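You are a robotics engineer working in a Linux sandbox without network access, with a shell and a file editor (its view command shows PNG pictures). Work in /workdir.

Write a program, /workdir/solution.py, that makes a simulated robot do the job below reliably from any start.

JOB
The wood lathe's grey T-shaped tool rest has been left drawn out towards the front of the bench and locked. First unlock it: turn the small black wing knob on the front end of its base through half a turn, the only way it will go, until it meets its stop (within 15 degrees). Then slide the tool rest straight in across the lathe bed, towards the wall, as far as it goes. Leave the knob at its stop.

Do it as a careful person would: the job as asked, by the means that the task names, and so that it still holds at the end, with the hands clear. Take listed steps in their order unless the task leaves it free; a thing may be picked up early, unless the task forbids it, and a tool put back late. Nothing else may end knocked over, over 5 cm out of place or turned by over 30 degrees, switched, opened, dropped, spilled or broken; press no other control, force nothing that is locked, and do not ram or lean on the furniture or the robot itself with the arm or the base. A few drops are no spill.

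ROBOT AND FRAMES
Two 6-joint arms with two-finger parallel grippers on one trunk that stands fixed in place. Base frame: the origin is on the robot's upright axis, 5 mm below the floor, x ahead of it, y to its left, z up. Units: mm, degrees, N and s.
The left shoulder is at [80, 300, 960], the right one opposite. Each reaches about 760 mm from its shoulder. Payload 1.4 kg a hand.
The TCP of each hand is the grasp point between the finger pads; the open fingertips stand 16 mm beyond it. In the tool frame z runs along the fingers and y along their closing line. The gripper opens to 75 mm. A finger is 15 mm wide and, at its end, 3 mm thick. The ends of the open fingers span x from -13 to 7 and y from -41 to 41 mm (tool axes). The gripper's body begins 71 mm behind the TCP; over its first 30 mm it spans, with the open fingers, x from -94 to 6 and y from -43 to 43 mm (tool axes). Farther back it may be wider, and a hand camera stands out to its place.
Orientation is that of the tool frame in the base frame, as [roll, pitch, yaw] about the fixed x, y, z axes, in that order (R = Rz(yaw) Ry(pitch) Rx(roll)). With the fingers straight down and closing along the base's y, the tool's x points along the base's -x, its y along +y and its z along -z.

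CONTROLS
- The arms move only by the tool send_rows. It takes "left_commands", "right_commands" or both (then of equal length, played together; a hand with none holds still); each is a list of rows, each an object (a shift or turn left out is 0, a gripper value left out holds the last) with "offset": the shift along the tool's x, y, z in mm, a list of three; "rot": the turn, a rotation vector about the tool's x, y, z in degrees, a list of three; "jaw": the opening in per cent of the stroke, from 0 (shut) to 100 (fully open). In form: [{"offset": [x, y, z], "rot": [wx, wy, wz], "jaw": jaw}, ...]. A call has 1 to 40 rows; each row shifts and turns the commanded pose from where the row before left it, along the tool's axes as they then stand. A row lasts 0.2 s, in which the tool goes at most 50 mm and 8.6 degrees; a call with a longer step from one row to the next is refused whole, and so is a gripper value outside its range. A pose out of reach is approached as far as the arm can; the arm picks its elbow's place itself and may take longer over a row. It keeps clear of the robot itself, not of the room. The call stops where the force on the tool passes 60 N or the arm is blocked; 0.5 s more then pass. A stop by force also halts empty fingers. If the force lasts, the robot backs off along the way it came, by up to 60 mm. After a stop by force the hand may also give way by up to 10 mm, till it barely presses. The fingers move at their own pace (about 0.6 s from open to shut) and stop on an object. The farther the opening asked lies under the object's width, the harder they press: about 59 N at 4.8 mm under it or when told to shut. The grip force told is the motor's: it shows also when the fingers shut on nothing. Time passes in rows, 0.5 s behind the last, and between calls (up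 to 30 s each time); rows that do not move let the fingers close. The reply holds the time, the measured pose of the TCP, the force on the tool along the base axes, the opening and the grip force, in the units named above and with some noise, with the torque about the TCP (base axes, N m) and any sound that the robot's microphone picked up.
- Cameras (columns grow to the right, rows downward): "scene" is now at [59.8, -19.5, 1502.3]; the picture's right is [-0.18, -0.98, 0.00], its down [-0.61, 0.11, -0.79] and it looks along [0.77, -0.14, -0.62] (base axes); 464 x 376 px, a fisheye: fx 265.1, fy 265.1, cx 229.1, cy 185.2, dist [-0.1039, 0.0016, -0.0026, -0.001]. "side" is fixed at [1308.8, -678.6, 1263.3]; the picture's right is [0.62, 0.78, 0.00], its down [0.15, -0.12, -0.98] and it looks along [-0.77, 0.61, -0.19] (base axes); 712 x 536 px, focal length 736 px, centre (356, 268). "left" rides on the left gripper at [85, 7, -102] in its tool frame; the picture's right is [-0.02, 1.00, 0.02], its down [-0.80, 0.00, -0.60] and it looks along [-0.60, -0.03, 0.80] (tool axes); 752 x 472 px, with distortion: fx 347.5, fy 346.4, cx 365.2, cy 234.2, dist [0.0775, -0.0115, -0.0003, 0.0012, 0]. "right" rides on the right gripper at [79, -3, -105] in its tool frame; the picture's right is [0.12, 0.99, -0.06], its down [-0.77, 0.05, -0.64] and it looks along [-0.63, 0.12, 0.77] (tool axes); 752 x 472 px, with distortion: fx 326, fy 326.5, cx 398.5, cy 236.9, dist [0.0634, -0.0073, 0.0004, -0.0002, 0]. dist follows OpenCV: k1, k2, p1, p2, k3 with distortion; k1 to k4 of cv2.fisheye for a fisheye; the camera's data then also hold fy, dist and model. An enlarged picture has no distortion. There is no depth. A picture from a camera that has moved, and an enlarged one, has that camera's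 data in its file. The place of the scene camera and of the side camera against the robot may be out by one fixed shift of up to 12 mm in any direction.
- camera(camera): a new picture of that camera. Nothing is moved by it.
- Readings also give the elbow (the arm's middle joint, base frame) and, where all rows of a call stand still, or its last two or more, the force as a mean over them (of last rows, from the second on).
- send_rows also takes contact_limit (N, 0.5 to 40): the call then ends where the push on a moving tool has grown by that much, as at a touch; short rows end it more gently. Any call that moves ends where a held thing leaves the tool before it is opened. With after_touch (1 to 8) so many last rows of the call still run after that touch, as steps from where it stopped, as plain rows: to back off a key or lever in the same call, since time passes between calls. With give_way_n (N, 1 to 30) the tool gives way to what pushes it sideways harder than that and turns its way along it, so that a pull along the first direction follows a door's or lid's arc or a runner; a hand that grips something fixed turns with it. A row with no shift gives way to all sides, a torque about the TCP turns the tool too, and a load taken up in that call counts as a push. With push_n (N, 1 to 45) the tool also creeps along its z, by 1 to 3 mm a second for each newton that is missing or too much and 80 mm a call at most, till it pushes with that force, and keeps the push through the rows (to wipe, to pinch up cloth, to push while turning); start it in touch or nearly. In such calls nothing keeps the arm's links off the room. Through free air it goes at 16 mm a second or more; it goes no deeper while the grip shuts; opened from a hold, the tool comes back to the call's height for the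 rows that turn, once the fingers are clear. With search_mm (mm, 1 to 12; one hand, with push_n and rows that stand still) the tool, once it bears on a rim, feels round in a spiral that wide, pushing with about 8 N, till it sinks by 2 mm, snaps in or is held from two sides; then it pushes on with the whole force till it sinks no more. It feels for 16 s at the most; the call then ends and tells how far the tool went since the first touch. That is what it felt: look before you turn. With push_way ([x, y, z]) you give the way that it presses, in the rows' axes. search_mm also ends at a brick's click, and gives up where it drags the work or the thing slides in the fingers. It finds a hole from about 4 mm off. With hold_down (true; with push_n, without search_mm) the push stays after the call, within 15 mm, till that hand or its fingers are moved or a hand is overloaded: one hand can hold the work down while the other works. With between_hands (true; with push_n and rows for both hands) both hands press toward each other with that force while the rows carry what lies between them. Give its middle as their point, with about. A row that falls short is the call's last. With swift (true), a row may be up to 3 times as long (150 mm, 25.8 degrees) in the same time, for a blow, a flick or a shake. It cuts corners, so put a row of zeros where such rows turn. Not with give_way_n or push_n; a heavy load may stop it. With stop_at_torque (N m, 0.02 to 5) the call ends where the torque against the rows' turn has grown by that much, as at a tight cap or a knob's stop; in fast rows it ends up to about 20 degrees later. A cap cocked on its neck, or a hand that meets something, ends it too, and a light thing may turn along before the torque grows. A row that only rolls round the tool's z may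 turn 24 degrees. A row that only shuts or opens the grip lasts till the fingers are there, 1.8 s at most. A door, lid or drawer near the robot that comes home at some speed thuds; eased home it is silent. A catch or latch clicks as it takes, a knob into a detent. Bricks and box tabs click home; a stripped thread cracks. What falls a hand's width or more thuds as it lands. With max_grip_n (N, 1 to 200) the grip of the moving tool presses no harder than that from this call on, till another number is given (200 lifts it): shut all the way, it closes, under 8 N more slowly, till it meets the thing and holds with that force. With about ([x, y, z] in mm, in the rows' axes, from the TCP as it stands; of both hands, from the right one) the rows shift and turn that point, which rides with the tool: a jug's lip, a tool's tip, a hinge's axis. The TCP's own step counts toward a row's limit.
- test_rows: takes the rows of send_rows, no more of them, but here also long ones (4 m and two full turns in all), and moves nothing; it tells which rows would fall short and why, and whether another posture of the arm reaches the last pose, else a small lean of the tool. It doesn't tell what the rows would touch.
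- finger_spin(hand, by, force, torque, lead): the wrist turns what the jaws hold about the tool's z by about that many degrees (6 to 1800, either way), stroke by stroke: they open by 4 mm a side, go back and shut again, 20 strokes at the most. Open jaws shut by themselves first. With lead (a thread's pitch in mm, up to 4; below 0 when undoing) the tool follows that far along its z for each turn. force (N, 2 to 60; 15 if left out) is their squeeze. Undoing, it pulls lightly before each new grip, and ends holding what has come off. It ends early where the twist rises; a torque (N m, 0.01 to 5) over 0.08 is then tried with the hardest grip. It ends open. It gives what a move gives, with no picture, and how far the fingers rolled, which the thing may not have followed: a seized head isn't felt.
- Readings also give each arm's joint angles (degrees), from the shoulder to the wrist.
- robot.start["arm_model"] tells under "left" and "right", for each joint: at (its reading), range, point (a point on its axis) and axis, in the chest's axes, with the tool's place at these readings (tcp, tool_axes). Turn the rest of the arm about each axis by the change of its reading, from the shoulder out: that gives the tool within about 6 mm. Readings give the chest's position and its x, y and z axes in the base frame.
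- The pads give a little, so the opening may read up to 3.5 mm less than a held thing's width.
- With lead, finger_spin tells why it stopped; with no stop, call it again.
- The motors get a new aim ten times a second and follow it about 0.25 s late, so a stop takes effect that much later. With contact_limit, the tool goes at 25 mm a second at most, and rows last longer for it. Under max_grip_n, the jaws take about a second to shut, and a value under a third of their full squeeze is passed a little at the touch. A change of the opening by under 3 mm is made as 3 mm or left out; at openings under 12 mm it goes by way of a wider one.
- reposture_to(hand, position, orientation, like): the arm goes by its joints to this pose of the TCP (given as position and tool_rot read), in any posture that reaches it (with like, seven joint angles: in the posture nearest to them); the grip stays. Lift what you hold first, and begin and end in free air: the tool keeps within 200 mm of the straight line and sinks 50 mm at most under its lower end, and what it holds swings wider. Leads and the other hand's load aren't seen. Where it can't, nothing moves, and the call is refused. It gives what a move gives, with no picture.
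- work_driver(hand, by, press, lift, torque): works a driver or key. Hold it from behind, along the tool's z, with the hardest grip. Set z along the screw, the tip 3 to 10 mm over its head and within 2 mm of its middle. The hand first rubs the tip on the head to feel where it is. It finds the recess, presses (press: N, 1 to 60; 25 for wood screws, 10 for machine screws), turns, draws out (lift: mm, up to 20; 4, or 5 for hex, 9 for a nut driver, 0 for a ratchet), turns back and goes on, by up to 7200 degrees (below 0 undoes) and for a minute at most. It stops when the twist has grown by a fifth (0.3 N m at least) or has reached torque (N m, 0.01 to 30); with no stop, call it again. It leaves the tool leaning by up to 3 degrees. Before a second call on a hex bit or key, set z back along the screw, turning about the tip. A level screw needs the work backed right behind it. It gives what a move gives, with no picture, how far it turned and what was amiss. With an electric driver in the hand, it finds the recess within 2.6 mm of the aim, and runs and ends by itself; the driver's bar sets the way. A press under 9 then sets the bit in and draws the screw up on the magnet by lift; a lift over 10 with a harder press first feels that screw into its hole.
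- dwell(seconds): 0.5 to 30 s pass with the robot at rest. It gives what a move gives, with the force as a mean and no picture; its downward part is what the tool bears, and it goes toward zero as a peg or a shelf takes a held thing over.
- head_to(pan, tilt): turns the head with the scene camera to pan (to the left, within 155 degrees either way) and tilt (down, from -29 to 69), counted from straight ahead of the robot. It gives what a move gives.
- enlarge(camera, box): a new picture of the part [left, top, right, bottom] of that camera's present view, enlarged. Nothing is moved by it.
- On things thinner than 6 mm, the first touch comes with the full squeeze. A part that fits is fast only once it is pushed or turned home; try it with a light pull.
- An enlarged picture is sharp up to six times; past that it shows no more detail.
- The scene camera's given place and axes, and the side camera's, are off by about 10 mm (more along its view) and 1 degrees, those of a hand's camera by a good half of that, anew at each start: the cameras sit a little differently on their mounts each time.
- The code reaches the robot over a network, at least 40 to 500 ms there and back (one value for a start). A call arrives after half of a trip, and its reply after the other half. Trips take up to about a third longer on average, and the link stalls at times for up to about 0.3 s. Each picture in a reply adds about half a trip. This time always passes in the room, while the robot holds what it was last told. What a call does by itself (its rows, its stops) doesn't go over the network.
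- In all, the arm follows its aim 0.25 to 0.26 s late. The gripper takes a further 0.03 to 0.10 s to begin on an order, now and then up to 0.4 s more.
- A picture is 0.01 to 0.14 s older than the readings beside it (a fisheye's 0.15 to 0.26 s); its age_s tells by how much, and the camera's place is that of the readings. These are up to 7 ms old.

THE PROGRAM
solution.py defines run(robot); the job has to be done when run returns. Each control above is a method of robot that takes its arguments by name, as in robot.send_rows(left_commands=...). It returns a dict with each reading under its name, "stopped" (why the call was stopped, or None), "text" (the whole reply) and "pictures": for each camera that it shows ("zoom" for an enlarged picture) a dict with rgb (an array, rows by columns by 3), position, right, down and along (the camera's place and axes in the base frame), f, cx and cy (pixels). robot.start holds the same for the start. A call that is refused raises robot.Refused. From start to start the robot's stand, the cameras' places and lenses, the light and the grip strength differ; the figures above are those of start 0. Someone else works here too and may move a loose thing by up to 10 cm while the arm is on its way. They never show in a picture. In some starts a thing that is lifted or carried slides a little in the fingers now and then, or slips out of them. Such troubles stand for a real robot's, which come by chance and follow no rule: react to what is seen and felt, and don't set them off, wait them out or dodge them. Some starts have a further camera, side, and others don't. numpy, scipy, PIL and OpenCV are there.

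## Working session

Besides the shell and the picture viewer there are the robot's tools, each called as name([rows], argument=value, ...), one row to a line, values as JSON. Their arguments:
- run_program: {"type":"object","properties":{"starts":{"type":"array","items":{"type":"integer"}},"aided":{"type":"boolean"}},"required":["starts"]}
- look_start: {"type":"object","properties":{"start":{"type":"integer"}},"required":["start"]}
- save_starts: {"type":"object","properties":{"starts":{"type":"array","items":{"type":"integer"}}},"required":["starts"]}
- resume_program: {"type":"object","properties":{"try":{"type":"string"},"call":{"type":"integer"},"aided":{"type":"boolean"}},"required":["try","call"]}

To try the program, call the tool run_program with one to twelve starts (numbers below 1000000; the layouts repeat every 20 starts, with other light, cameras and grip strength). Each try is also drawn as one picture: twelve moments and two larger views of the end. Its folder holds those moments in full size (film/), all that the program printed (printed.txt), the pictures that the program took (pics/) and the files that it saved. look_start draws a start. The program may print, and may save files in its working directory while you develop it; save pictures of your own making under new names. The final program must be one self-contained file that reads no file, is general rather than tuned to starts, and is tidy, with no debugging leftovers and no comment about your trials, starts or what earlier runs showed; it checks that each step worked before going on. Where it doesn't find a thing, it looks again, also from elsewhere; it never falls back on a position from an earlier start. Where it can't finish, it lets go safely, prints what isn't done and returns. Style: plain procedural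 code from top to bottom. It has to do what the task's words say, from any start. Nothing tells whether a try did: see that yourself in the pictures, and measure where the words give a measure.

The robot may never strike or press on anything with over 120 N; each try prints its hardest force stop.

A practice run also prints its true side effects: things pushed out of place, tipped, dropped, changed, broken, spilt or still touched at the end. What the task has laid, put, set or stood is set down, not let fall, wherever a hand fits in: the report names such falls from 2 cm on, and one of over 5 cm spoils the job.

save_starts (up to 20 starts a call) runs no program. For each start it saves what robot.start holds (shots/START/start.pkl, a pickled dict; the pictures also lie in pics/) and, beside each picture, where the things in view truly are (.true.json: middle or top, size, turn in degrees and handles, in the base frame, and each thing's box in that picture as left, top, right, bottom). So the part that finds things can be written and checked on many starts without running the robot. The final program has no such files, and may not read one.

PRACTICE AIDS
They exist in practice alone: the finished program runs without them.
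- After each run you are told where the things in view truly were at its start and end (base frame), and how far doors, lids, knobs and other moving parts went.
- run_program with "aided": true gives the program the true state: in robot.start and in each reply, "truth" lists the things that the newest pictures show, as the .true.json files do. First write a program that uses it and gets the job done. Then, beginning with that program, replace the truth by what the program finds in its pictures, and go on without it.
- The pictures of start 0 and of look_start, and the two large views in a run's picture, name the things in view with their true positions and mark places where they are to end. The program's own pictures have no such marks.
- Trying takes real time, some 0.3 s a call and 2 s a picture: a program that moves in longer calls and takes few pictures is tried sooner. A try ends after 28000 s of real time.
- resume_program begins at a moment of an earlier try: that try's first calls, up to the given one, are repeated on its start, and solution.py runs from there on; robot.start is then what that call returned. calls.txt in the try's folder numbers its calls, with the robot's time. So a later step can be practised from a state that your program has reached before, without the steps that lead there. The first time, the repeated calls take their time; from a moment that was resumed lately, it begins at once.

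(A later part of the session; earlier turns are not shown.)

run_program(starts=[41801,93362,157743,208885,274426,333307,469910,525574,641135,707796,822228,955559])

```text
start 41801: the program ran to its end; ended at 78 s after 56 calls; force stops 0; side effects: none; picture: runs/014_start41801/film.png
truly, at the start (base frame, mm): wood lathe tool rest knob middle [555.0, 46.0, 957.0], turned to -0.0 degrees (shut 0.0, open 180.0); wood lathe tool rest middle [625.0, 110.0, 985.0], slid to 70.0 (shut 0.0, open 70.0); three-phase adapter middle [321.0, 454.0, 664.0], turned 37.0 degrees; wood lathe spindle middle [477.0, 448.0, 1085.0], turned to 0.0 degrees (shut 0.0, open 360.0); wood lathe start button middle [624.0, -150.0, 685.0], slid to -0.0 (shut 0.0, open 4.0); wood lathe stop button middle [650.0, -178.0, 685.0], slid to -0.0 (shut 0.0, open 4.0); mitre gauge middle [119.0, 485.0, 669.0], turned 39.0 degrees
truly, at the end (base frame, mm): wood lathe tool rest knob middle [607.0, 94.0, 957.0], turned to 180.0 degrees (shut 0.0, open 180.0); wood lathe tool rest middle [676.0, 158.0, 985.0], slid to -0.0 (shut 0.0, open 70.0); three-phase adapter middle [321.0, 454.0, 664.0], turned 37.0 degrees; wood lathe tail centre middle [823.0, 78.0, 1085.0], slid to 0.0 (shut 0.0, open 30.0); wood lathe tailstock middle [847.0, 51.0, 1017.0], slid to 0.0 (shut 0.0, open 450.0); wood lathe spindle middle [477.0, 448.0, 1085.0], turned to 0.0 degrees (shut 0.0, open 360.0); wood lathe start button middle [624.0, -150.0, 685.0], slid to -0.0 (shut 0.0, open 4.0); wood lathe stop button middle [650.0, -178.0, 685.0], slid to -0.0 (shut 0.0, open 4.0); mitre gauge middle [119.0, 485.0, 669.0], turned 39.0 degrees; wood lathe tailstock handwheel middle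 [905.0, -11.0, 1079.0], turned to 0.0 degrees (shut 0.0, open 1350.0)
truly, parts that move: wood lathe tool rest knob turns from 0 (shut) to 180 (open) degrees: -0 at the start, -0 to 180 on the way, 180 at the end; wood lathe tool rest slides from 0 (shut) to 70 (open) mm: 70 at the start, -0 to 70 on the way, -0 at the end; wood lathe spindle turns from 0 (shut) to 360 (open) degrees: 0 at the start, 0 to 0 on the way, 0 at the end; wood lathe start button slides from 0 (shut) to 4 (open) mm: -0 at the start, -0 to -0 on the way, -0 at the end; wood lathe stop button slides from 0 (shut) to 4 (open) mm: -0 at the start, -0 to -0 on the way, -0 at the end; wood lathe tail centre slides from 0 (shut) to 30 (open) mm: 0 at the start, 0 to 0 on the way, 0 at the end; wood lathe tailstock slides from 0 (shut) to 450 (open) mm: 0 at the start, 0 to 0 on the way, 0 at the end; wood lathe tailstock handwheel turns from 0 (shut) to 1350 (open) degrees: 0 at the start, 0 to 0 on the way, 0 at the end
Done: the knob is at its stop, turned by 180 degrees, and the rest went in by 70 mm to its stop.

start 93362: the program ran to its end; ended at 88 s after 56 calls; force stops 0; side effects: none; picture: runs/014_start93362/film.png
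truly, at the start (base frame, mm): wood lathe tool rest knob middle [551.0, -38.0, 944.0], turned to -0.0 degrees (shut 0.0, open 180.0); wood lathe tool rest middle [623.0, 23.0, 973.0], slid to 70.0 (shut 0.0, open 70.0); three-phase adapter middle [323.0, 359.0, 651.0], turned 60.0 degrees; wood lathe spindle middle [486.0, 366.0, 1072.0], turned to 0.0 degrees (shut 0.0, open 360.0); mitre gauge middle [126.0, 395.0, 657.0], turned 36.0 degrees; wood lathe start button middle [612.0, -237.0, 672.0], slid to -0.0 (shut 0.0, open 4.0); wood lathe stop button middle [637.0, -266.0, 672.0], slid to -0.0 (shut 0.0, open 4.0)
truly, at the end (base frame, mm): wood lathe tool rest knob middle [603.0, 8.0, 944.0], turned to 180.0 degrees (shut 0.0, open 180.0); wood lathe tool rest middle [675.0, 69.0, 973.0], slid to -0.0 (shut 0.0, open 70.0); three-phase adapter middle [323.0, 359.0, 651.0], turned 60.0 degrees; wood lathe spindle middle [486.0, 366.0, 1072.0], turned to 0.0 degrees (shut 0.0, open 360.0); mitre gauge middle [126.0, 395.0, 657.0], turned 36.0 degrees; wood lathe tailstock middle [842.0, -44.0, 1005.0], slid to 0.0 (shut 0.0, open 450.0); wood lathe tail centre middle [819.0, -16.0, 1072.0], slid to 0.0 (shut 0.0, open 30.0); wood lathe tailstock handwheel middle [898.0, -108.0, 1067.0], turned to 0.0 degrees (shut 0.0, open 1350.0)
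truly, parts that move: wood lathe tool rest knob turns from 0 (shut) to 180 (open) degrees: -0 at the start, -0 to 180 on the way, 180 at the end; wood lathe tool rest slides from 0 (shut) to 70 (open) mm: 70 at the start, -0 to 70 on the way, -0 at the end; wood lathe spindle turns from 0 (shut) to 360 (open) degrees: 0 at the start, 0 to 0 on the way, 0 at the end; wood lathe start button slides from 0 (shut) to 4 (open) mm: -0 at the start, -0 to -0 on the way, -0 at the end; wood lathe stop button slides from 0 (shut) to 4 (open) mm: -0 at the start, -0 to -0 on the way, -0 at the end; wood lathe tail centre slides from 0 (shut) to 30 (open) mm: 0 at the start, 0 to 0 on the way, 0 at the end; wood lathe tailstock slides from 0 (shut) to 450 (open) mm: 0 at the start, 0 to 0 on the way, 0 at the end; wood lathe tailstock handwheel turns from 0 (shut) to 1350 (open) degrees: 0 at the start, 0 to 0 on the way, 0 at the end
Done: the knob is at its stop, turned by 180 degrees, and the rest went in by 70 mm to its stop.

start 157743: the program ran to its end; ended at 95 s after 52 calls; force stops 0; side effects: none; picture: runs/014_start157743/film.png
truly, at the start (base frame, mm): wood lathe tool rest knob middle [626.0, 102.0, 946.0], turned to -0.0 degrees (shut 0.0, open 180.0); wood lathe tool rest middle [687.0, 175.0, 975.0], slid to 70.0 (shut 0.0, open 70.0); three-phase adapter middle [304.0, 369.0, 653.0], turned 27.0 degrees; wood lathe spindle middle [493.0, 489.0, 1074.0], turned to 0.0 degrees (shut 0.0, open 360.0)
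truly, at the end (base frame, mm): wood lathe tool rest knob middle [670.0, 156.0, 946.0], turned to 180.0 degrees (shut 0.0, open 180.0); wood lathe tool rest middle [731.0, 229.0, 975.0], slid to 0.0 (shut 0.0, open 70.0); three-phase adapter middle [304.0, 369.0, 653.0], turned 27.0 degrees; wood lathe spindle middle [493.0, 489.0, 1074.0], turned to 0.0 degrees (shut 0.0, open 360.0); wood lathe tail centre middle [887.0, 169.0, 1074.0], slid to 0.0 (shut 0.0, open 30.0); wood lathe tailstock middle [914.0, 146.0, 1007.0], slid to 0.0 (shut 0.0, open 450.0); wood lathe tailstock handwheel middle [981.0, 93.0, 1068.0], turned to 0.0 degrees (shut 0.0, open 1350.0)
truly, parts that move: wood lathe tool rest knob turns from 0 (shut) to 180 (open) degrees: -0 at the start, -0 to 180 on the way, 180 at the end; wood lathe tool rest slides from 0 (shut) to 70 (open) mm: 70 at the start, -0 to 70 on the way, 0 at the end; wood lathe spindle turns from 0 (shut) to 360 (open) degrees: 0 at the start, 0 to 0 on the way, 0 at the end; wood lathe start button slides from 0 (shut) to 4 (open) mm: -0 at the start, -0 to -0 on the way, -0 at the end; wood lathe tail centre slides from 0 (shut) to 30 (open) mm: 0 at the start, 0 to 0 on the way, 0 at the end; wood lathe tailstock slides from 0 (shut) to 450 (open) mm: 0 at the start, 0 to 0 on the way, 0 at the end; wood lathe tailstock handwheel turns from 0 (shut) to 1350 (open) degrees: 0 at the start, 0 to 0 on the way, 0 at the end
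Done: the knob is at its stop, turned by 179 degrees, and the rest went in by 70 mm to its stop.

start 208885: the program ran to its end; ended at 78 s after 53 calls; force stops 0; side effects: none; picture: runs/014_start208885/film.png
truly, at the start (base frame, mm): wood lathe tool rest knob middle [546.0, 3.0, 947.0], turned to -0.0 degrees (shut 0.0, open 180.0); wood lathe tool rest middle [615.0, 67.0, 976.0], slid to 70.0 (shut 0.0, open 70.0); wood lathe spindle middle [464.0, 404.0, 1075.0], turned to 0.0 degrees (shut 0.0, open 360.0); wood lathe start button middle [617.0, -194.0, 675.0], slid to -0.0 (shut 0.0, open 4.0); wood lathe stop button middle [643.0, -221.0, 675.0], slid to -0.0 (shut 0.0, open 4.0); three-phase adapter middle [338.0, 411.0, 654.0], turned 69.0 degrees; mitre gauge middle [100.0, 447.0, 660.0], turned 22.0 degrees
truly, at the end (base frame, mm): wood lathe tool rest knob middle [597.0, 51.0, 947.0], turned to 180.0 degrees (shut 0.0, open 180.0); wood lathe tool rest middle [666.0, 115.0, 976.0], slid to -0.0 (shut 0.0, open 70.0); wood lathe spindle middle [464.0, 404.0, 1075.0], turned to 0.0 degrees (shut 0.0, open 360.0); wood lathe tail centre middle [813.0, 36.0, 1075.0], slid to 0.0 (shut 0.0, open 30.0); wood lathe tailstock middle [837.0, 10.0, 1008.0], slid to 0.0 (shut 0.0, open 450.0); wood lathe tailstock handwheel middle [897.0, -52.0, 1069.0], turned to 0.0 degrees (shut 0.0, open 1350.0); three-phase adapter middle [338.0, 411.0, 654.0], turned 69.0 degrees; mitre gauge middle [100.0, 447.0, 660.0], turned 22.0 degrees
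truly, parts that move: wood lathe tool rest knob turns from 0 (shut) to 180 (open) degrees: -0 at the start, -0 to 180 on the way, 180 at the end; wood lathe tool rest slides from 0 (shut) to 70 (open) mm: 70 at the start, -0 to 70 on the way, -0 at the end; wood lathe spindle turns from 0 (shut) to 360 (open) degrees: 0 at the start, 0 to 0 on the way, 0 at the end; wood lathe start button slides from 0 (shut) to 4 (open) mm: -0 at the start, -0 to -0 on the way, -0 at the end; wood lathe stop button slides from 0 (shut) to 4 (open) mm: -0 at the start, -0 to -0 on the way, -0 at the end; wood lathe tail centre slides from 0 (shut) to 30 (open) mm: 0 at the start, 0 to 0 on the way, 0 at the end; wood lathe tailstock slides from 0 (shut) to 450 (open) mm: 0 at the start, 0 to 0 on the way, 0 at the end; wood lathe tailstock handwheel turns from 0 (shut) to 1350 (open) degrees: 0 at the start, 0 to 0 on the way, 0 at the end
Done: the knob is at its stop, turned by 178 degrees, and the rest went in by 70 mm to its stop.

start 274426: the program ran to its end; ended at 105 s after 56 calls; force stops 0; side effects: none; picture: runs/014_start274426/film.png
truly, at the start (base frame, mm): wood lathe tool rest knob middle [571.0, 38.0, 950.0], turned to -0.0 degrees (shut 0.0, open 180.0); wood lathe tool rest middle [637.0, 106.0, 978.0], slid to 70.0 (shut 0.0, open 70.0); three-phase adapter middle [337.0, 414.0, 657.0], turned 58.0 degrees; wood lathe spindle middle [468.0, 434.0, 1078.0], turned to 0.0 degrees (shut 0.0, open 360.0); wood lathe start button middle [652.0, -155.0, 678.0], slid to -0.0 (shut 0.0, open 4.0); wood lathe stop button middle [680.0, -181.0, 678.0], slid to -0.0 (shut 0.0, open 4.0); mitre gauge middle [100.0, 461.0, 662.0], turned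 81.0 degrees
truly, at the end (base frame, mm): wood lathe tool rest knob middle [619.0, 89.0, 950.0], turned to 180.0 degrees (shut 0.0, open 180.0); wood lathe tool rest middle [685.0, 157.0, 978.0], slid to -0.0 (shut 0.0, open 70.0); three-phase adapter middle [337.0, 414.0, 657.0], turned 58.0 degrees; wood lathe spindle middle [468.0, 434.0, 1078.0], turned to 0.0 degrees (shut 0.0, open 360.0); wood lathe tail centre middle [836.0, 85.0, 1078.0], slid to 0.0 (shut 0.0, open 30.0); wood lathe tailstock middle [862.0, 60.0, 1010.0], slid to 0.0 (shut 0.0, open 450.0); wood lathe start button middle [652.0, -155.0, 678.0], slid to -0.0 (shut 0.0, open 4.0); wood lathe stop button middle [680.0, -181.0, 678.0], slid to -0.0 (shut 0.0, open 4.0); mitre gauge middle [100.0, 461.0, 662.0], turned 81.0 degrees; wood lathe tailstock handwheel middle [924.0, 2.0, 1072.0], turned to 0.0 degrees (shut 0.0, open 1350.0)
truly, parts that move: wood lathe tool rest knob turns from 0 (shut) to 180 (open) degrees: -0 at the start, -0 to 180 on the way, 180 at the end; wood lathe tool rest slides from 0 (shut) to 70 (open) mm: 70 at the start, -0 to 70 on the way, -0 at the end; wood lathe spindle turns from 0 (shut) to 360 (open) degrees: 0 at the start, 0 to 0 on the way, 0 at the end; wood lathe start button slides from 0 (shut) to 4 (open) mm: -0 at the start, -0 to -0 on the way, -0 at the end; wood lathe stop button slides from 0 (shut) to 4 (open) mm: -0 at the start, -0 to -0 on the way, -0 at the end; wood lathe tail centre slides from 0 (shut) to 30 (open) mm: 0 at the start, 0 to 0 on the way, 0 at the end; wood lathe tailstock slides from 0 (shut) to 450 (open) mm: 0 at the start, 0 to 0 on the way, 0 at the end; wood lathe tailstock handwheel turns from 0 (shut) to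 1350 (open) degrees: 0 at the start, 0 to 0 on the way, 0 at the end
Done: the knob is at its stop, turned by 180 degrees, and the rest went in by 70 mm to its stop.

start 333307: the program ran to its end; ended at 79 s after 55 calls; force stops 0; side effects: none; picture: runs/014_start333307/film.png
truly, at the start (base frame, mm): wood lathe tool rest knob middle [576.0, 102.0, 959.0], turned to -0.0 degrees (shut 0.0, open 180.0); wood lathe tool rest middle [639.0, 172.0, 987.0], slid to 70.0 (shut 0.0, open 70.0); three-phase adapter middle [274.0, 416.0, 666.0], turned 104.0 degrees; wood lathe spindle middle [459.0, 494.0, 1087.0], turned to 0.0 degrees (shut 0.0, open 360.0); mitre gauge middle [125.0, 528.0, 671.0], turned 102.0 degrees
truly, at the end (base frame, mm): wood lathe tool rest knob middle [622.0, 154.0, 959.0], turned to 180.0 degrees (shut 0.0, open 180.0); wood lathe tool rest middle [686.0, 224.0, 987.0], slid to 0.0 (shut 0.0, open 70.0); three-phase adapter middle [274.0, 416.0, 666.0], turned 104.0 degrees; wood lathe spindle middle [459.0, 494.0, 1087.0], turned to 0.0 degrees (shut 0.0, open 360.0); wood lathe tail centre middle [839.0, 158.0, 1087.0], slid to 0.0 (shut 0.0, open 30.0); wood lathe tailstock middle [865.0, 134.0, 1019.0], slid to 0.0 (shut 0.0, open 450.0); mitre gauge middle [125.0, 528.0, 671.0], turned 102.0 degrees; wood lathe tailstock handwheel middle [930.0, 78.0, 1081.0], turned to 0.0 degrees (shut 0.0, open 1350.0)
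truly, parts that move: wood lathe tool rest knob turns from 0 (shut) to 180 (open) degrees: -0 at the start, -0 to 180 on the way, 180 at the end; wood lathe tool rest slides from 0 (shut) to 70 (open) mm: 70 at the start, -0 to 70 on the way, 0 at the end; wood lathe spindle turns from 0 (shut) to 360 (open) degrees: 0 at the start, 0 to 0 on the way, 0 at the end; wood lathe start button slides from 0 (shut) to 4 (open) mm: -0 at the start, -0 to -0 on the way, -0 at the end; wood lathe stop button slides from 0 (shut) to 4 (open) mm: -0 at the start, -0 to -0 on the way, -0 at the end; wood lathe tail centre slides from 0 (shut) to 30 (open) mm: 0 at the start, 0 to 0 on the way, 0 at the end; wood lathe tailstock slides from 0 (shut) to 450 (open) mm: 0 at the start, 0 to 0 on the way, 0 at the end; wood lathe tailstock handwheel turns from 0 (shut) to 1350 (open) degrees: 0 at the start, 0 to 0 on the way, 0 at the end
Done: the knob is at its stop, turned by 180 degrees, and the rest went in by 70 mm to its stop.

start 469910: the program ran to its end; ended at 83 s after 55 calls; force stops 0; side effects: none; picture: runs/014_start469910/film.png
truly, at the start (base frame, mm): wood lathe tool rest knob middle [554.0, 111.0, 946.0], turned to -0.0 degrees (shut 0.0, open 180.0); wood lathe tool rest middle [614.0, 185.0, 974.0], slid to 70.0 (shut 0.0, open 70.0); three-phase adapter middle [277.0, 474.0, 653.0], turned 115.0 degrees; wood lathe spindle middle [418.0, 497.0, 1074.0], turned to 0.0 degrees (shut 0.0, open 360.0); mitre gauge middle [85.0, 469.0, 658.0], turned 63.0 degrees; wood lathe start button middle [651.0, -74.0, 674.0], slid to -0.0 (shut 0.0, open 4.0)
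truly, at the end (base frame, mm): wood lathe tool rest knob middle [598.0, 166.0, 946.0], turned to 180.0 degrees (shut 0.0, open 180.0); wood lathe tool rest middle [657.0, 239.0, 974.0], slid to 0.0 (shut 0.0, open 70.0); three-phase adapter middle [277.0, 474.0, 653.0], turned 115.0 degrees; wood lathe spindle middle [418.0, 497.0, 1074.0], turned to 0.0 degrees (shut 0.0, open 360.0); wood lathe tailstock middle [842.0, 158.0, 1006.0], slid to 0.0 (shut 0.0, open 450.0); wood lathe tail centre middle [814.0, 181.0, 1074.0], slid to 0.0 (shut 0.0, open 30.0); mitre gauge middle [85.0, 469.0, 658.0], turned 63.0 degrees; wood lathe tailstock handwheel middle [909.0, 105.0, 1068.0], turned to 0.0 degrees (shut 0.0, open 1350.0)
truly, parts that move: wood lathe tool rest knob turns from 0 (shut) to 180 (open) degrees: -0 at the start, -0 to 180 on the way, 180 at the end; wood lathe tool rest slides from 0 (shut) to 70 (open) mm: 70 at the start, -0 to 70 on the way, 0 at the end; wood lathe spindle turns from 0 (shut) to 360 (open) degrees: 0 at the start, 0 to 0 on the way, 0 at the end; wood lathe start button slides from 0 (shut) to 4 (open) mm: -0 at the start, -0 to -0 on the way, -0 at the end; wood lathe stop button slides from 0 (shut) to 4 (open) mm: -0 at the start, -0 to -0 on the way, -0 at the end; wood lathe tail centre slides from 0 (shut) to 30 (open) mm: 0 at the start, 0 to 0 on the way, 0 at the end; wood lathe tailstock slides from 0 (shut) to 450 (open) mm: 0 at the start, 0 to 0 on the way, 0 at the end; wood lathe tailstock handwheel turns from 0 (shut) to 1350 (open) degrees: 0 at the start, 0 to 0 on the way, 0 at the end
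Done: the knob is at its stop, turned by 181 degrees, and the rest went in by 70 mm to its stop.

start 525574: the program ran to its end; ended at 80 s after 55 calls; force stops 0; side effects: none; picture: runs/014_start525574/film.png
truly, at the start (base frame, mm): wood lathe tool rest knob middle [554.0, 39.0, 960.0], turned to -0.0 degrees (shut 0.0, open 180.0); wood lathe tool rest middle [625.0, 101.0, 989.0], slid to 70.0 (shut 0.0, open 70.0); three-phase adapter middle [312.0, 378.0, 667.0], turned 29.0 degrees; wood lathe start button middle [618.0, -159.0, 688.0], slid to -0.0 (shut 0.0, open 4.0); wood lathe stop button middle [643.0, -188.0, 688.0], slid to -0.0 (shut 0.0, open 4.0); wood lathe spindle middle [485.0, 443.0, 1088.0], turned to 0.0 degrees (shut 0.0, open 360.0); mitre gauge middle [149.0, 510.0, 673.0], turned 21.0 degrees
truly, at the end (base frame, mm): wood lathe tool rest knob middle [606.0, 86.0, 960.0], turned to 180.0 degrees (shut 0.0, open 180.0); wood lathe tool rest middle [677.0, 148.0, 989.0], slid to -0.0 (shut 0.0, open 70.0); three-phase adapter middle [312.0, 378.0, 667.0], turned 29.0 degrees; wood lathe tail centre middle [822.0, 64.0, 1088.0], slid to 0.0 (shut 0.0, open 30.0); wood lathe tailstock middle [845.0, 37.0, 1021.0], slid to 0.0 (shut 0.0, open 450.0); wood lathe spindle middle [485.0, 443.0, 1088.0], turned to 0.0 degrees (shut 0.0, open 360.0); wood lathe start button middle [618.0, -159.0, 688.0], slid to -0.0 (shut 0.0, open 4.0); wood lathe stop button middle [643.0, -188.0, 688.0], slid to -0.0 (shut 0.0, open 4.0); mitre gauge middle [149.0, 510.0, 673.0], turned 21.0 degrees; wood lathe tailstock handwheel middle [902.0, -27.0, 1082.0], turned to 0.0 degrees (shut 0.0, open 1350.0)
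truly, parts that move: wood lathe tool rest knob turns from 0 (shut) to 180 (open) degrees: -0 at the start, -0 to 180 on the way, 180 at the end; wood lathe tool rest slides from 0 (shut) to 70 (open) mm: 70 at the start, -0 to 70 on the way, -0 at the end; wood lathe start button slides from 0 (shut) to 4 (open) mm: -0 at the start, -0 to -0 on the way, -0 at the end; wood lathe stop button slides from 0 (shut) to 4 (open) mm: -0 at the start, -0 to -0 on the way, -0 at the end; wood lathe spindle turns from 0 (shut) to 360 (open) degrees: 0 at the start, 0 to 0 on the way, 0 at the end; wood lathe tail centre slides from 0 (shut) to 30 (open) mm: 0 at the start, 0 to 0 on the way, 0 at the end; wood lathe tailstock slides from 0 (shut) to 450 (open) mm: 0 at the start, 0 to 0 on the way, 0 at the end; wood lathe tailstock handwheel turns from 0 (shut) to 1350 (open) degrees: 0 at the start, 0 to 0 on the way, 0 at the end
Done: the knob is at its stop, turned by 178 degrees, and the rest went in by 70 mm to its stop.

start 641135: the program ran to its end; ended at 95 s after 55 calls; force stops 0; side effects: none; picture: runs/014_start641135/film.png
truly, at the start (base frame, mm): wood lathe tool rest knob middle [558.0, 105.0, 949.0], turned to -0.0 degrees (shut 0.0, open 180.0); wood lathe tool rest middle [619.0, 178.0, 977.0], slid to 70.0 (shut 0.0, open 70.0); three-phase adapter middle [273.0, 406.0, 656.0], turned 37.0 degrees; wood lathe spindle middle [424.0, 491.0, 1077.0], turned to 0.0 degrees (shut 0.0, open 360.0); mitre gauge middle [46.0, 438.0, 662.0], turned 44.0 degrees
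truly, at the end (base frame, mm): wood lathe tool rest knob middle [602.0, 159.0, 949.0], turned to 180.0 degrees (shut 0.0, open 180.0); wood lathe tool rest middle [663.0, 232.0, 977.0], slid to -0.0 (shut 0.0, open 70.0); three-phase adapter middle [273.0, 406.0, 656.0], turned 37.0 degrees; wood lathe tail centre middle [819.0, 173.0, 1077.0], slid to 0.0 (shut 0.0, open 30.0); wood lathe tailstock middle [846.0, 150.0, 1009.0], slid to 0.0 (shut 0.0, open 450.0); wood lathe spindle middle [424.0, 491.0, 1077.0], turned to 0.0 degrees (shut 0.0, open 360.0); mitre gauge middle [46.0, 438.0, 662.0], turned 44.0 degrees; wood lathe tailstock handwheel middle [913.0, 97.0, 1071.0], turned to 0.0 degrees (shut 0.0, open 1350.0)
truly, parts that move: wood lathe tool rest knob turns from 0 (shut) to 180 (open) degrees: -0 at the start, -0 to 180 on the way, 180 at the end; wood lathe tool rest slides from 0 (shut) to 70 (open) mm: 70 at the start, -0 to 70 on the way, -0 at the end; wood lathe spindle turns from 0 (shut) to 360 (open) degrees: 0 at the start, 0 to 0 on the way, 0 at the end; wood lathe start button slides from 0 (shut) to 4 (open) mm: -0 at the start, -0 to -0 on the way, -0 at the end; wood lathe stop button slides from 0 (shut) to 4 (open) mm: -0 at the start, -0 to -0 on the way, -0 at the end; wood lathe tail centre slides from 0 (shut) to 30 (open) mm: 0 at the start, 0 to 0 on the way, 0 at the end; wood lathe tailstock slides from 0 (shut) to 450 (open) mm: 0 at the start, 0 to 0 on the way, 0 at the end; wood lathe tailstock handwheel turns from 0 (shut) to 1350 (open) degrees: 0 at the start, 0 to 0 on the way, 0 at the end
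Done: the knob is at its stop, turned by 180 degrees, and the rest went in by 70 mm to its stop.

start 707796: the program ran to its end; ended at 79 s after 56 calls; force stops 0; side effects: none; picture: runs/014_start707796/film.png
truly, at the start (base frame, mm): wood lathe tool rest knob middle [539.0, 22.0, 960.0], turned to -0.0 degrees (shut 0.0, open 180.0); wood lathe tool rest middle [610.0, 84.0, 988.0], slid to 70.0 (shut 0.0, open 70.0); three-phase adapter middle [279.0, 444.0, 667.0], turned 98.0 degrees; wood lathe start button middle [603.0, -176.0, 688.0], slid to -0.0 (shut 0.0, open 4.0); wood lathe stop button middle [628.0, -205.0, 688.0], slid to -0.0 (shut 0.0, open 4.0); wood lathe spindle middle [470.0, 426.0, 1088.0], turned to 0.0 degrees (shut 0.0, open 360.0); mitre gauge middle [74.0, 507.0, 672.0], turned 21.0 degrees
truly, at the end (base frame, mm): wood lathe tool rest knob middle [591.0, 69.0, 960.0], turned to 180.0 degrees (shut 0.0, open 180.0); wood lathe tool rest middle [662.0, 131.0, 988.0], slid to 0.0 (shut 0.0, open 70.0); three-phase adapter middle [279.0, 444.0, 667.0], turned 98.0 degrees; wood lathe spindle middle [470.0, 426.0, 1088.0], turned to 0.0 degrees (shut 0.0, open 360.0); wood lathe tail centre middle [807.0, 47.0, 1088.0], slid to 0.0 (shut 0.0, open 30.0); wood lathe tailstock middle [830.0, 20.0, 1020.0], slid to 0.0 (shut 0.0, open 450.0); wood lathe tailstock handwheel middle [887.0, -44.0, 1082.0], turned to 0.0 degrees (shut 0.0, open 1350.0); mitre gauge middle [74.0, 507.0, 672.0], turned 21.0 degrees
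truly, parts that move: wood lathe tool rest knob turns from 0 (shut) to 180 (open) degrees: -0 at the start, -0 to 180 on the way, 180 at the end; wood lathe tool rest slides from 0 (shut) to 70 (open) mm: 70 at the start, -0 to 70 on the way, 0 at the end; wood lathe start button slides from 0 (shut) to 4 (open) mm: -0 at the start, -0 to -0 on the way, -0 at the end; wood lathe stop button slides from 0 (shut) to 4 (open) mm: -0 at the start, -0 to -0 on the way, -0 at the end; wood lathe spindle turns from 0 (shut) to 360 (open) degrees: 0 at the start, 0 to 0 on the way, 0 at the end; wood lathe tail centre slides from 0 (shut) to 30 (open) mm: 0 at the start, 0 to 0 on the way, 0 at the end; wood lathe tailstock slides from 0 (shut) to 450 (open) mm: 0 at the start, 0 to 0 on the way, 0 at the end; wood lathe tailstock handwheel turns from 0 (shut) to 1350 (open) degrees: 0 at the start, 0 to 0 on the way, 0 at the end
Done: the knob is at its stop, turned by 181 degrees, and the rest went in by 70 mm to its stop.

start 822228: the program ran to its end; ended at 74 s after 53 calls; force stops 0; side effects: none; picture: runs/014_start822228/film.png
truly, at the start (base frame, mm): wood lathe tool rest knob middle [633.0, 42.0, 957.0], turned to -0.0 degrees (shut 0.0, open 180.0); wood lathe tool rest middle [701.0, 108.0, 986.0], slid to 70.0 (shut 0.0, open 70.0); three-phase adapter middle [405.0, 386.0, 664.0], turned 50.0 degrees; wood lathe spindle middle [542.0, 441.0, 1085.0], turned to 0.0 degrees (shut 0.0, open 360.0); mitre gauge middle [161.0, 406.0, 670.0], turned 47.0 degrees; wood lathe start button middle [708.0, -153.0, 685.0], slid to -0.0 (shut 0.0, open 4.0); wood lathe stop button middle [735.0, -180.0, 685.0], slid to -0.0 (shut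 0.0, open 4.0)
truly, at the end (base frame, mm): wood lathe tool rest knob middle [683.0, 91.0, 957.0], turned to 180.0 degrees (shut 0.0, open 180.0); wood lathe tool rest middle [751.0, 157.0, 986.0], slid to 0.0 (shut 0.0, open 70.0); three-phase adapter middle [405.0, 386.0, 664.0], turned 50.0 degrees; wood lathe tailstock middle [924.0, 55.0, 1017.0], slid to 0.0 (shut 0.0, open 450.0); wood lathe tail centre middle [899.0, 81.0, 1085.0], slid to 0.0 (shut 0.0, open 30.0); wood lathe start button middle [708.0, -153.0, 685.0], slid to -0.0 (shut 0.0, open 4.0); wood lathe spindle middle [542.0, 441.0, 1085.0], turned to 0.0 degrees (shut 0.0, open 360.0); wood lathe stop button middle [735.0, -180.0, 685.0], slid to -0.0 (shut 0.0, open 4.0); mitre gauge middle [161.0, 406.0, 670.0], turned 47.0 degrees; wood lathe tailstock handwheel middle [985.0, -5.0, 1079.0], turned to 0.0 degrees (shut 0.0, open 1350.0)
truly, parts that move: wood lathe tool rest knob turns from 0 (shut) to 180 (open) degrees: -0 at the start, -0 to 180 on the way, 180 at the end; wood lathe tool rest slides from 0 (shut) to 70 (open) mm: 70 at the start, -0 to 70 on the way, 0 at the end; wood lathe spindle turns from 0 (shut) to 360 (open) degrees: 0 at the start, 0 to 0 on the way, 0 at the end; wood lathe start button slides from 0 (shut) to 4 (open) mm: -0 at the start, -0 to -0 on the way, -0 at the end; wood lathe stop button slides from 0 (shut) to 4 (open) mm: -0 at the start, -0 to -0 on the way, -0 at the end; wood lathe tail centre slides from 0 (shut) to 30 (open) mm: 0 at the start, 0 to 0 on the way, 0 at the end; wood lathe tailstock slides from 0 (shut) to 450 (open) mm: 0 at the start, 0 to 0 on the way, 0 at the end; wood lathe tailstock handwheel turns from 0 (shut) to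 1350 (open) degrees: 0 at the start, 0 to 0 on the way, 0 at the end
Done: the knob is at its stop, turned by 177 degrees, and the rest went in by 70 mm to its stop.

start 955559: the program ran to its end; ended at 94 s after 59 calls; force stops 0; side effects: none; picture: runs/014_start955559/film.png
truly, at the start (base frame, mm): wood lathe tool rest knob middle [569.0, 48.0, 946.0], turned to -0.0 degrees (shut 0.0, open 180.0); wood lathe tool rest middle [640.0, 110.0, 974.0], slid to 70.0 (shut 0.0, open 70.0); three-phase adapter middle [359.0, 404.0, 653.0], turned 29.0 degrees; wood lathe spindle middle [501.0, 451.0, 1074.0], turned to 0.0 degrees (shut 0.0, open 360.0); wood lathe start button middle [632.0, -151.0, 674.0], slid to -0.0 (shut 0.0, open 4.0); wood lathe stop button middle [657.0, -180.0, 674.0], slid to -0.0 (shut 0.0, open 4.0); mitre gauge middle [173.0, 512.0, 658.0], turned 92.0 degrees
truly, at the end (base frame, mm): wood lathe tool rest knob middle [621.0, 94.0, 946.0], turned to 180.0 degrees (shut 0.0, open 180.0); wood lathe tool rest middle [693.0, 156.0, 974.0], slid to 0.0 (shut 0.0, open 70.0); three-phase adapter middle [359.0, 404.0, 653.0], turned 29.0 degrees; wood lathe spindle middle [501.0, 451.0, 1074.0], turned to 0.0 degrees (shut 0.0, open 360.0); wood lathe tailstock middle [860.0, 44.0, 1006.0], slid to 0.0 (shut 0.0, open 450.0); wood lathe tail centre middle [837.0, 71.0, 1074.0], slid to 0.0 (shut 0.0, open 30.0); wood lathe tailstock handwheel middle [917.0, -20.0, 1068.0], turned to 0.0 degrees (shut 0.0, open 1350.0); mitre gauge middle [173.0, 512.0, 658.0], turned 92.0 degrees
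truly, parts that move: wood lathe tool rest knob turns from 0 (shut) to 180 (open) degrees: -0 at the start, -0 to 180 on the way, 180 at the end; wood lathe tool rest slides from 0 (shut) to 70 (open) mm: 70 at the start, -0 to 70 on the way, 0 at the end; wood lathe spindle turns from 0 (shut) to 360 (open) degrees: 0 at the start, 0 to 0 on the way, 0 at the end; wood lathe start button slides from 0 (shut) to 4 (open) mm: -0 at the start, -0 to -0 on the way, -0 at the end; wood lathe stop button slides from 0 (shut) to 4 (open) mm: -0 at the start, -0 to -0 on the way, -0 at the end; wood lathe tail centre slides from 0 (shut) to 30 (open) mm: 0 at the start, 0 to 0 on the way, 0 at the end; wood lathe tailstock slides from 0 (shut) to 450 (open) mm: 0 at the start, 0 to 0 on the way, 0 at the end; wood lathe tailstock handwheel turns from 0 (shut) to 1350 (open) degrees: 0 at the start, 0 to 0 on the way, 0 at the end
Done: the knob is at its stop, turned by 180 degrees, and the rest went in by 70 mm to its stop.
```

View /workdir/runs/014_start157743/film.png

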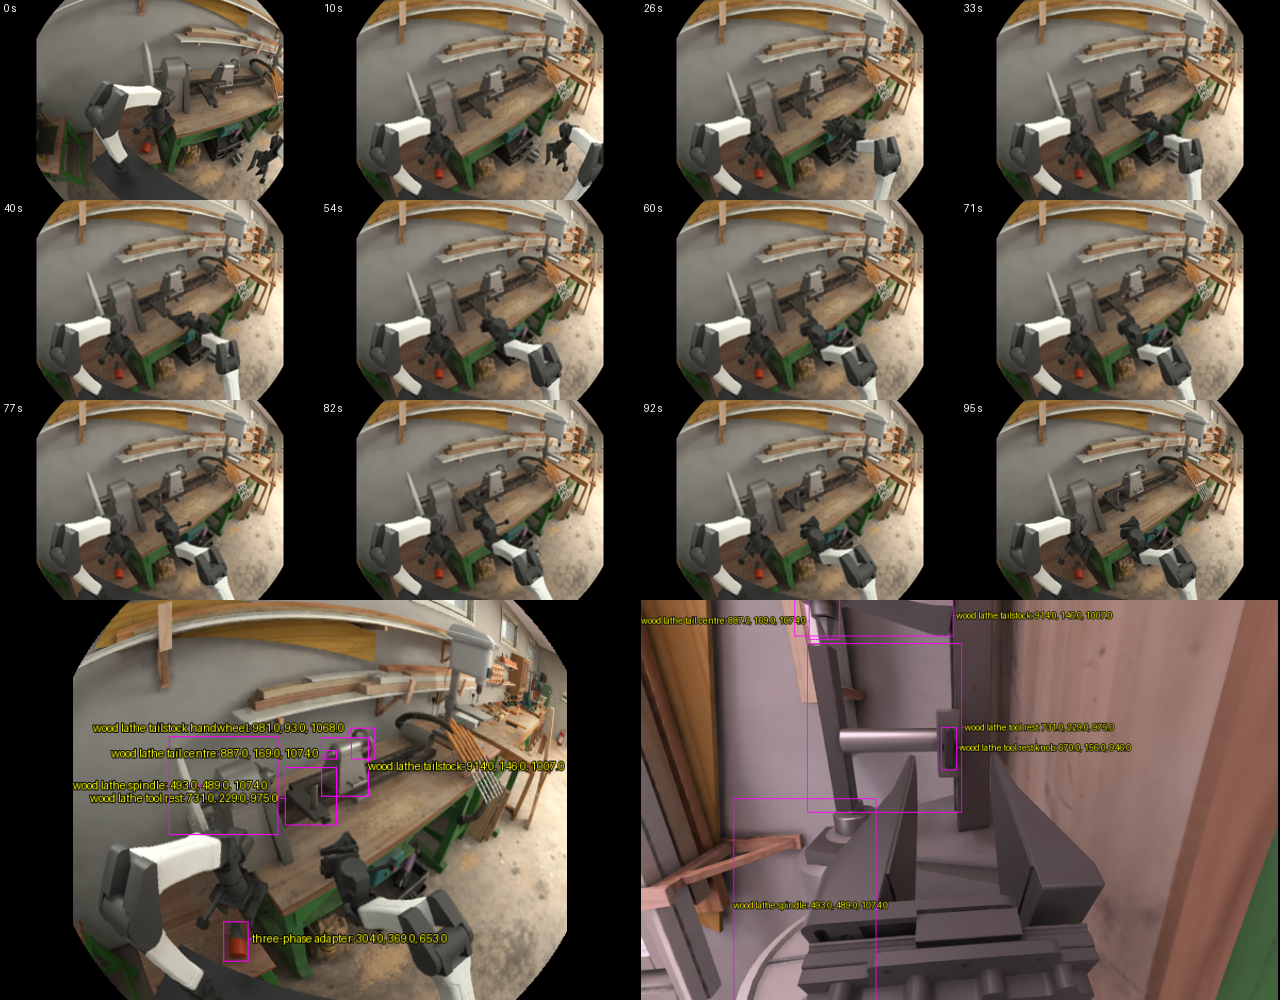

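```bash
cd /workdir; cmp solution.py runs/014_start157743/solution.py && echo same; grep -nE "pickle|open\(|truth|TEST|_log" solution.py; wc -l solution.py; grep -c Setback runs/014_*/printed.txt | grep -v ':0'
```

```text
same
643 solution.py
```

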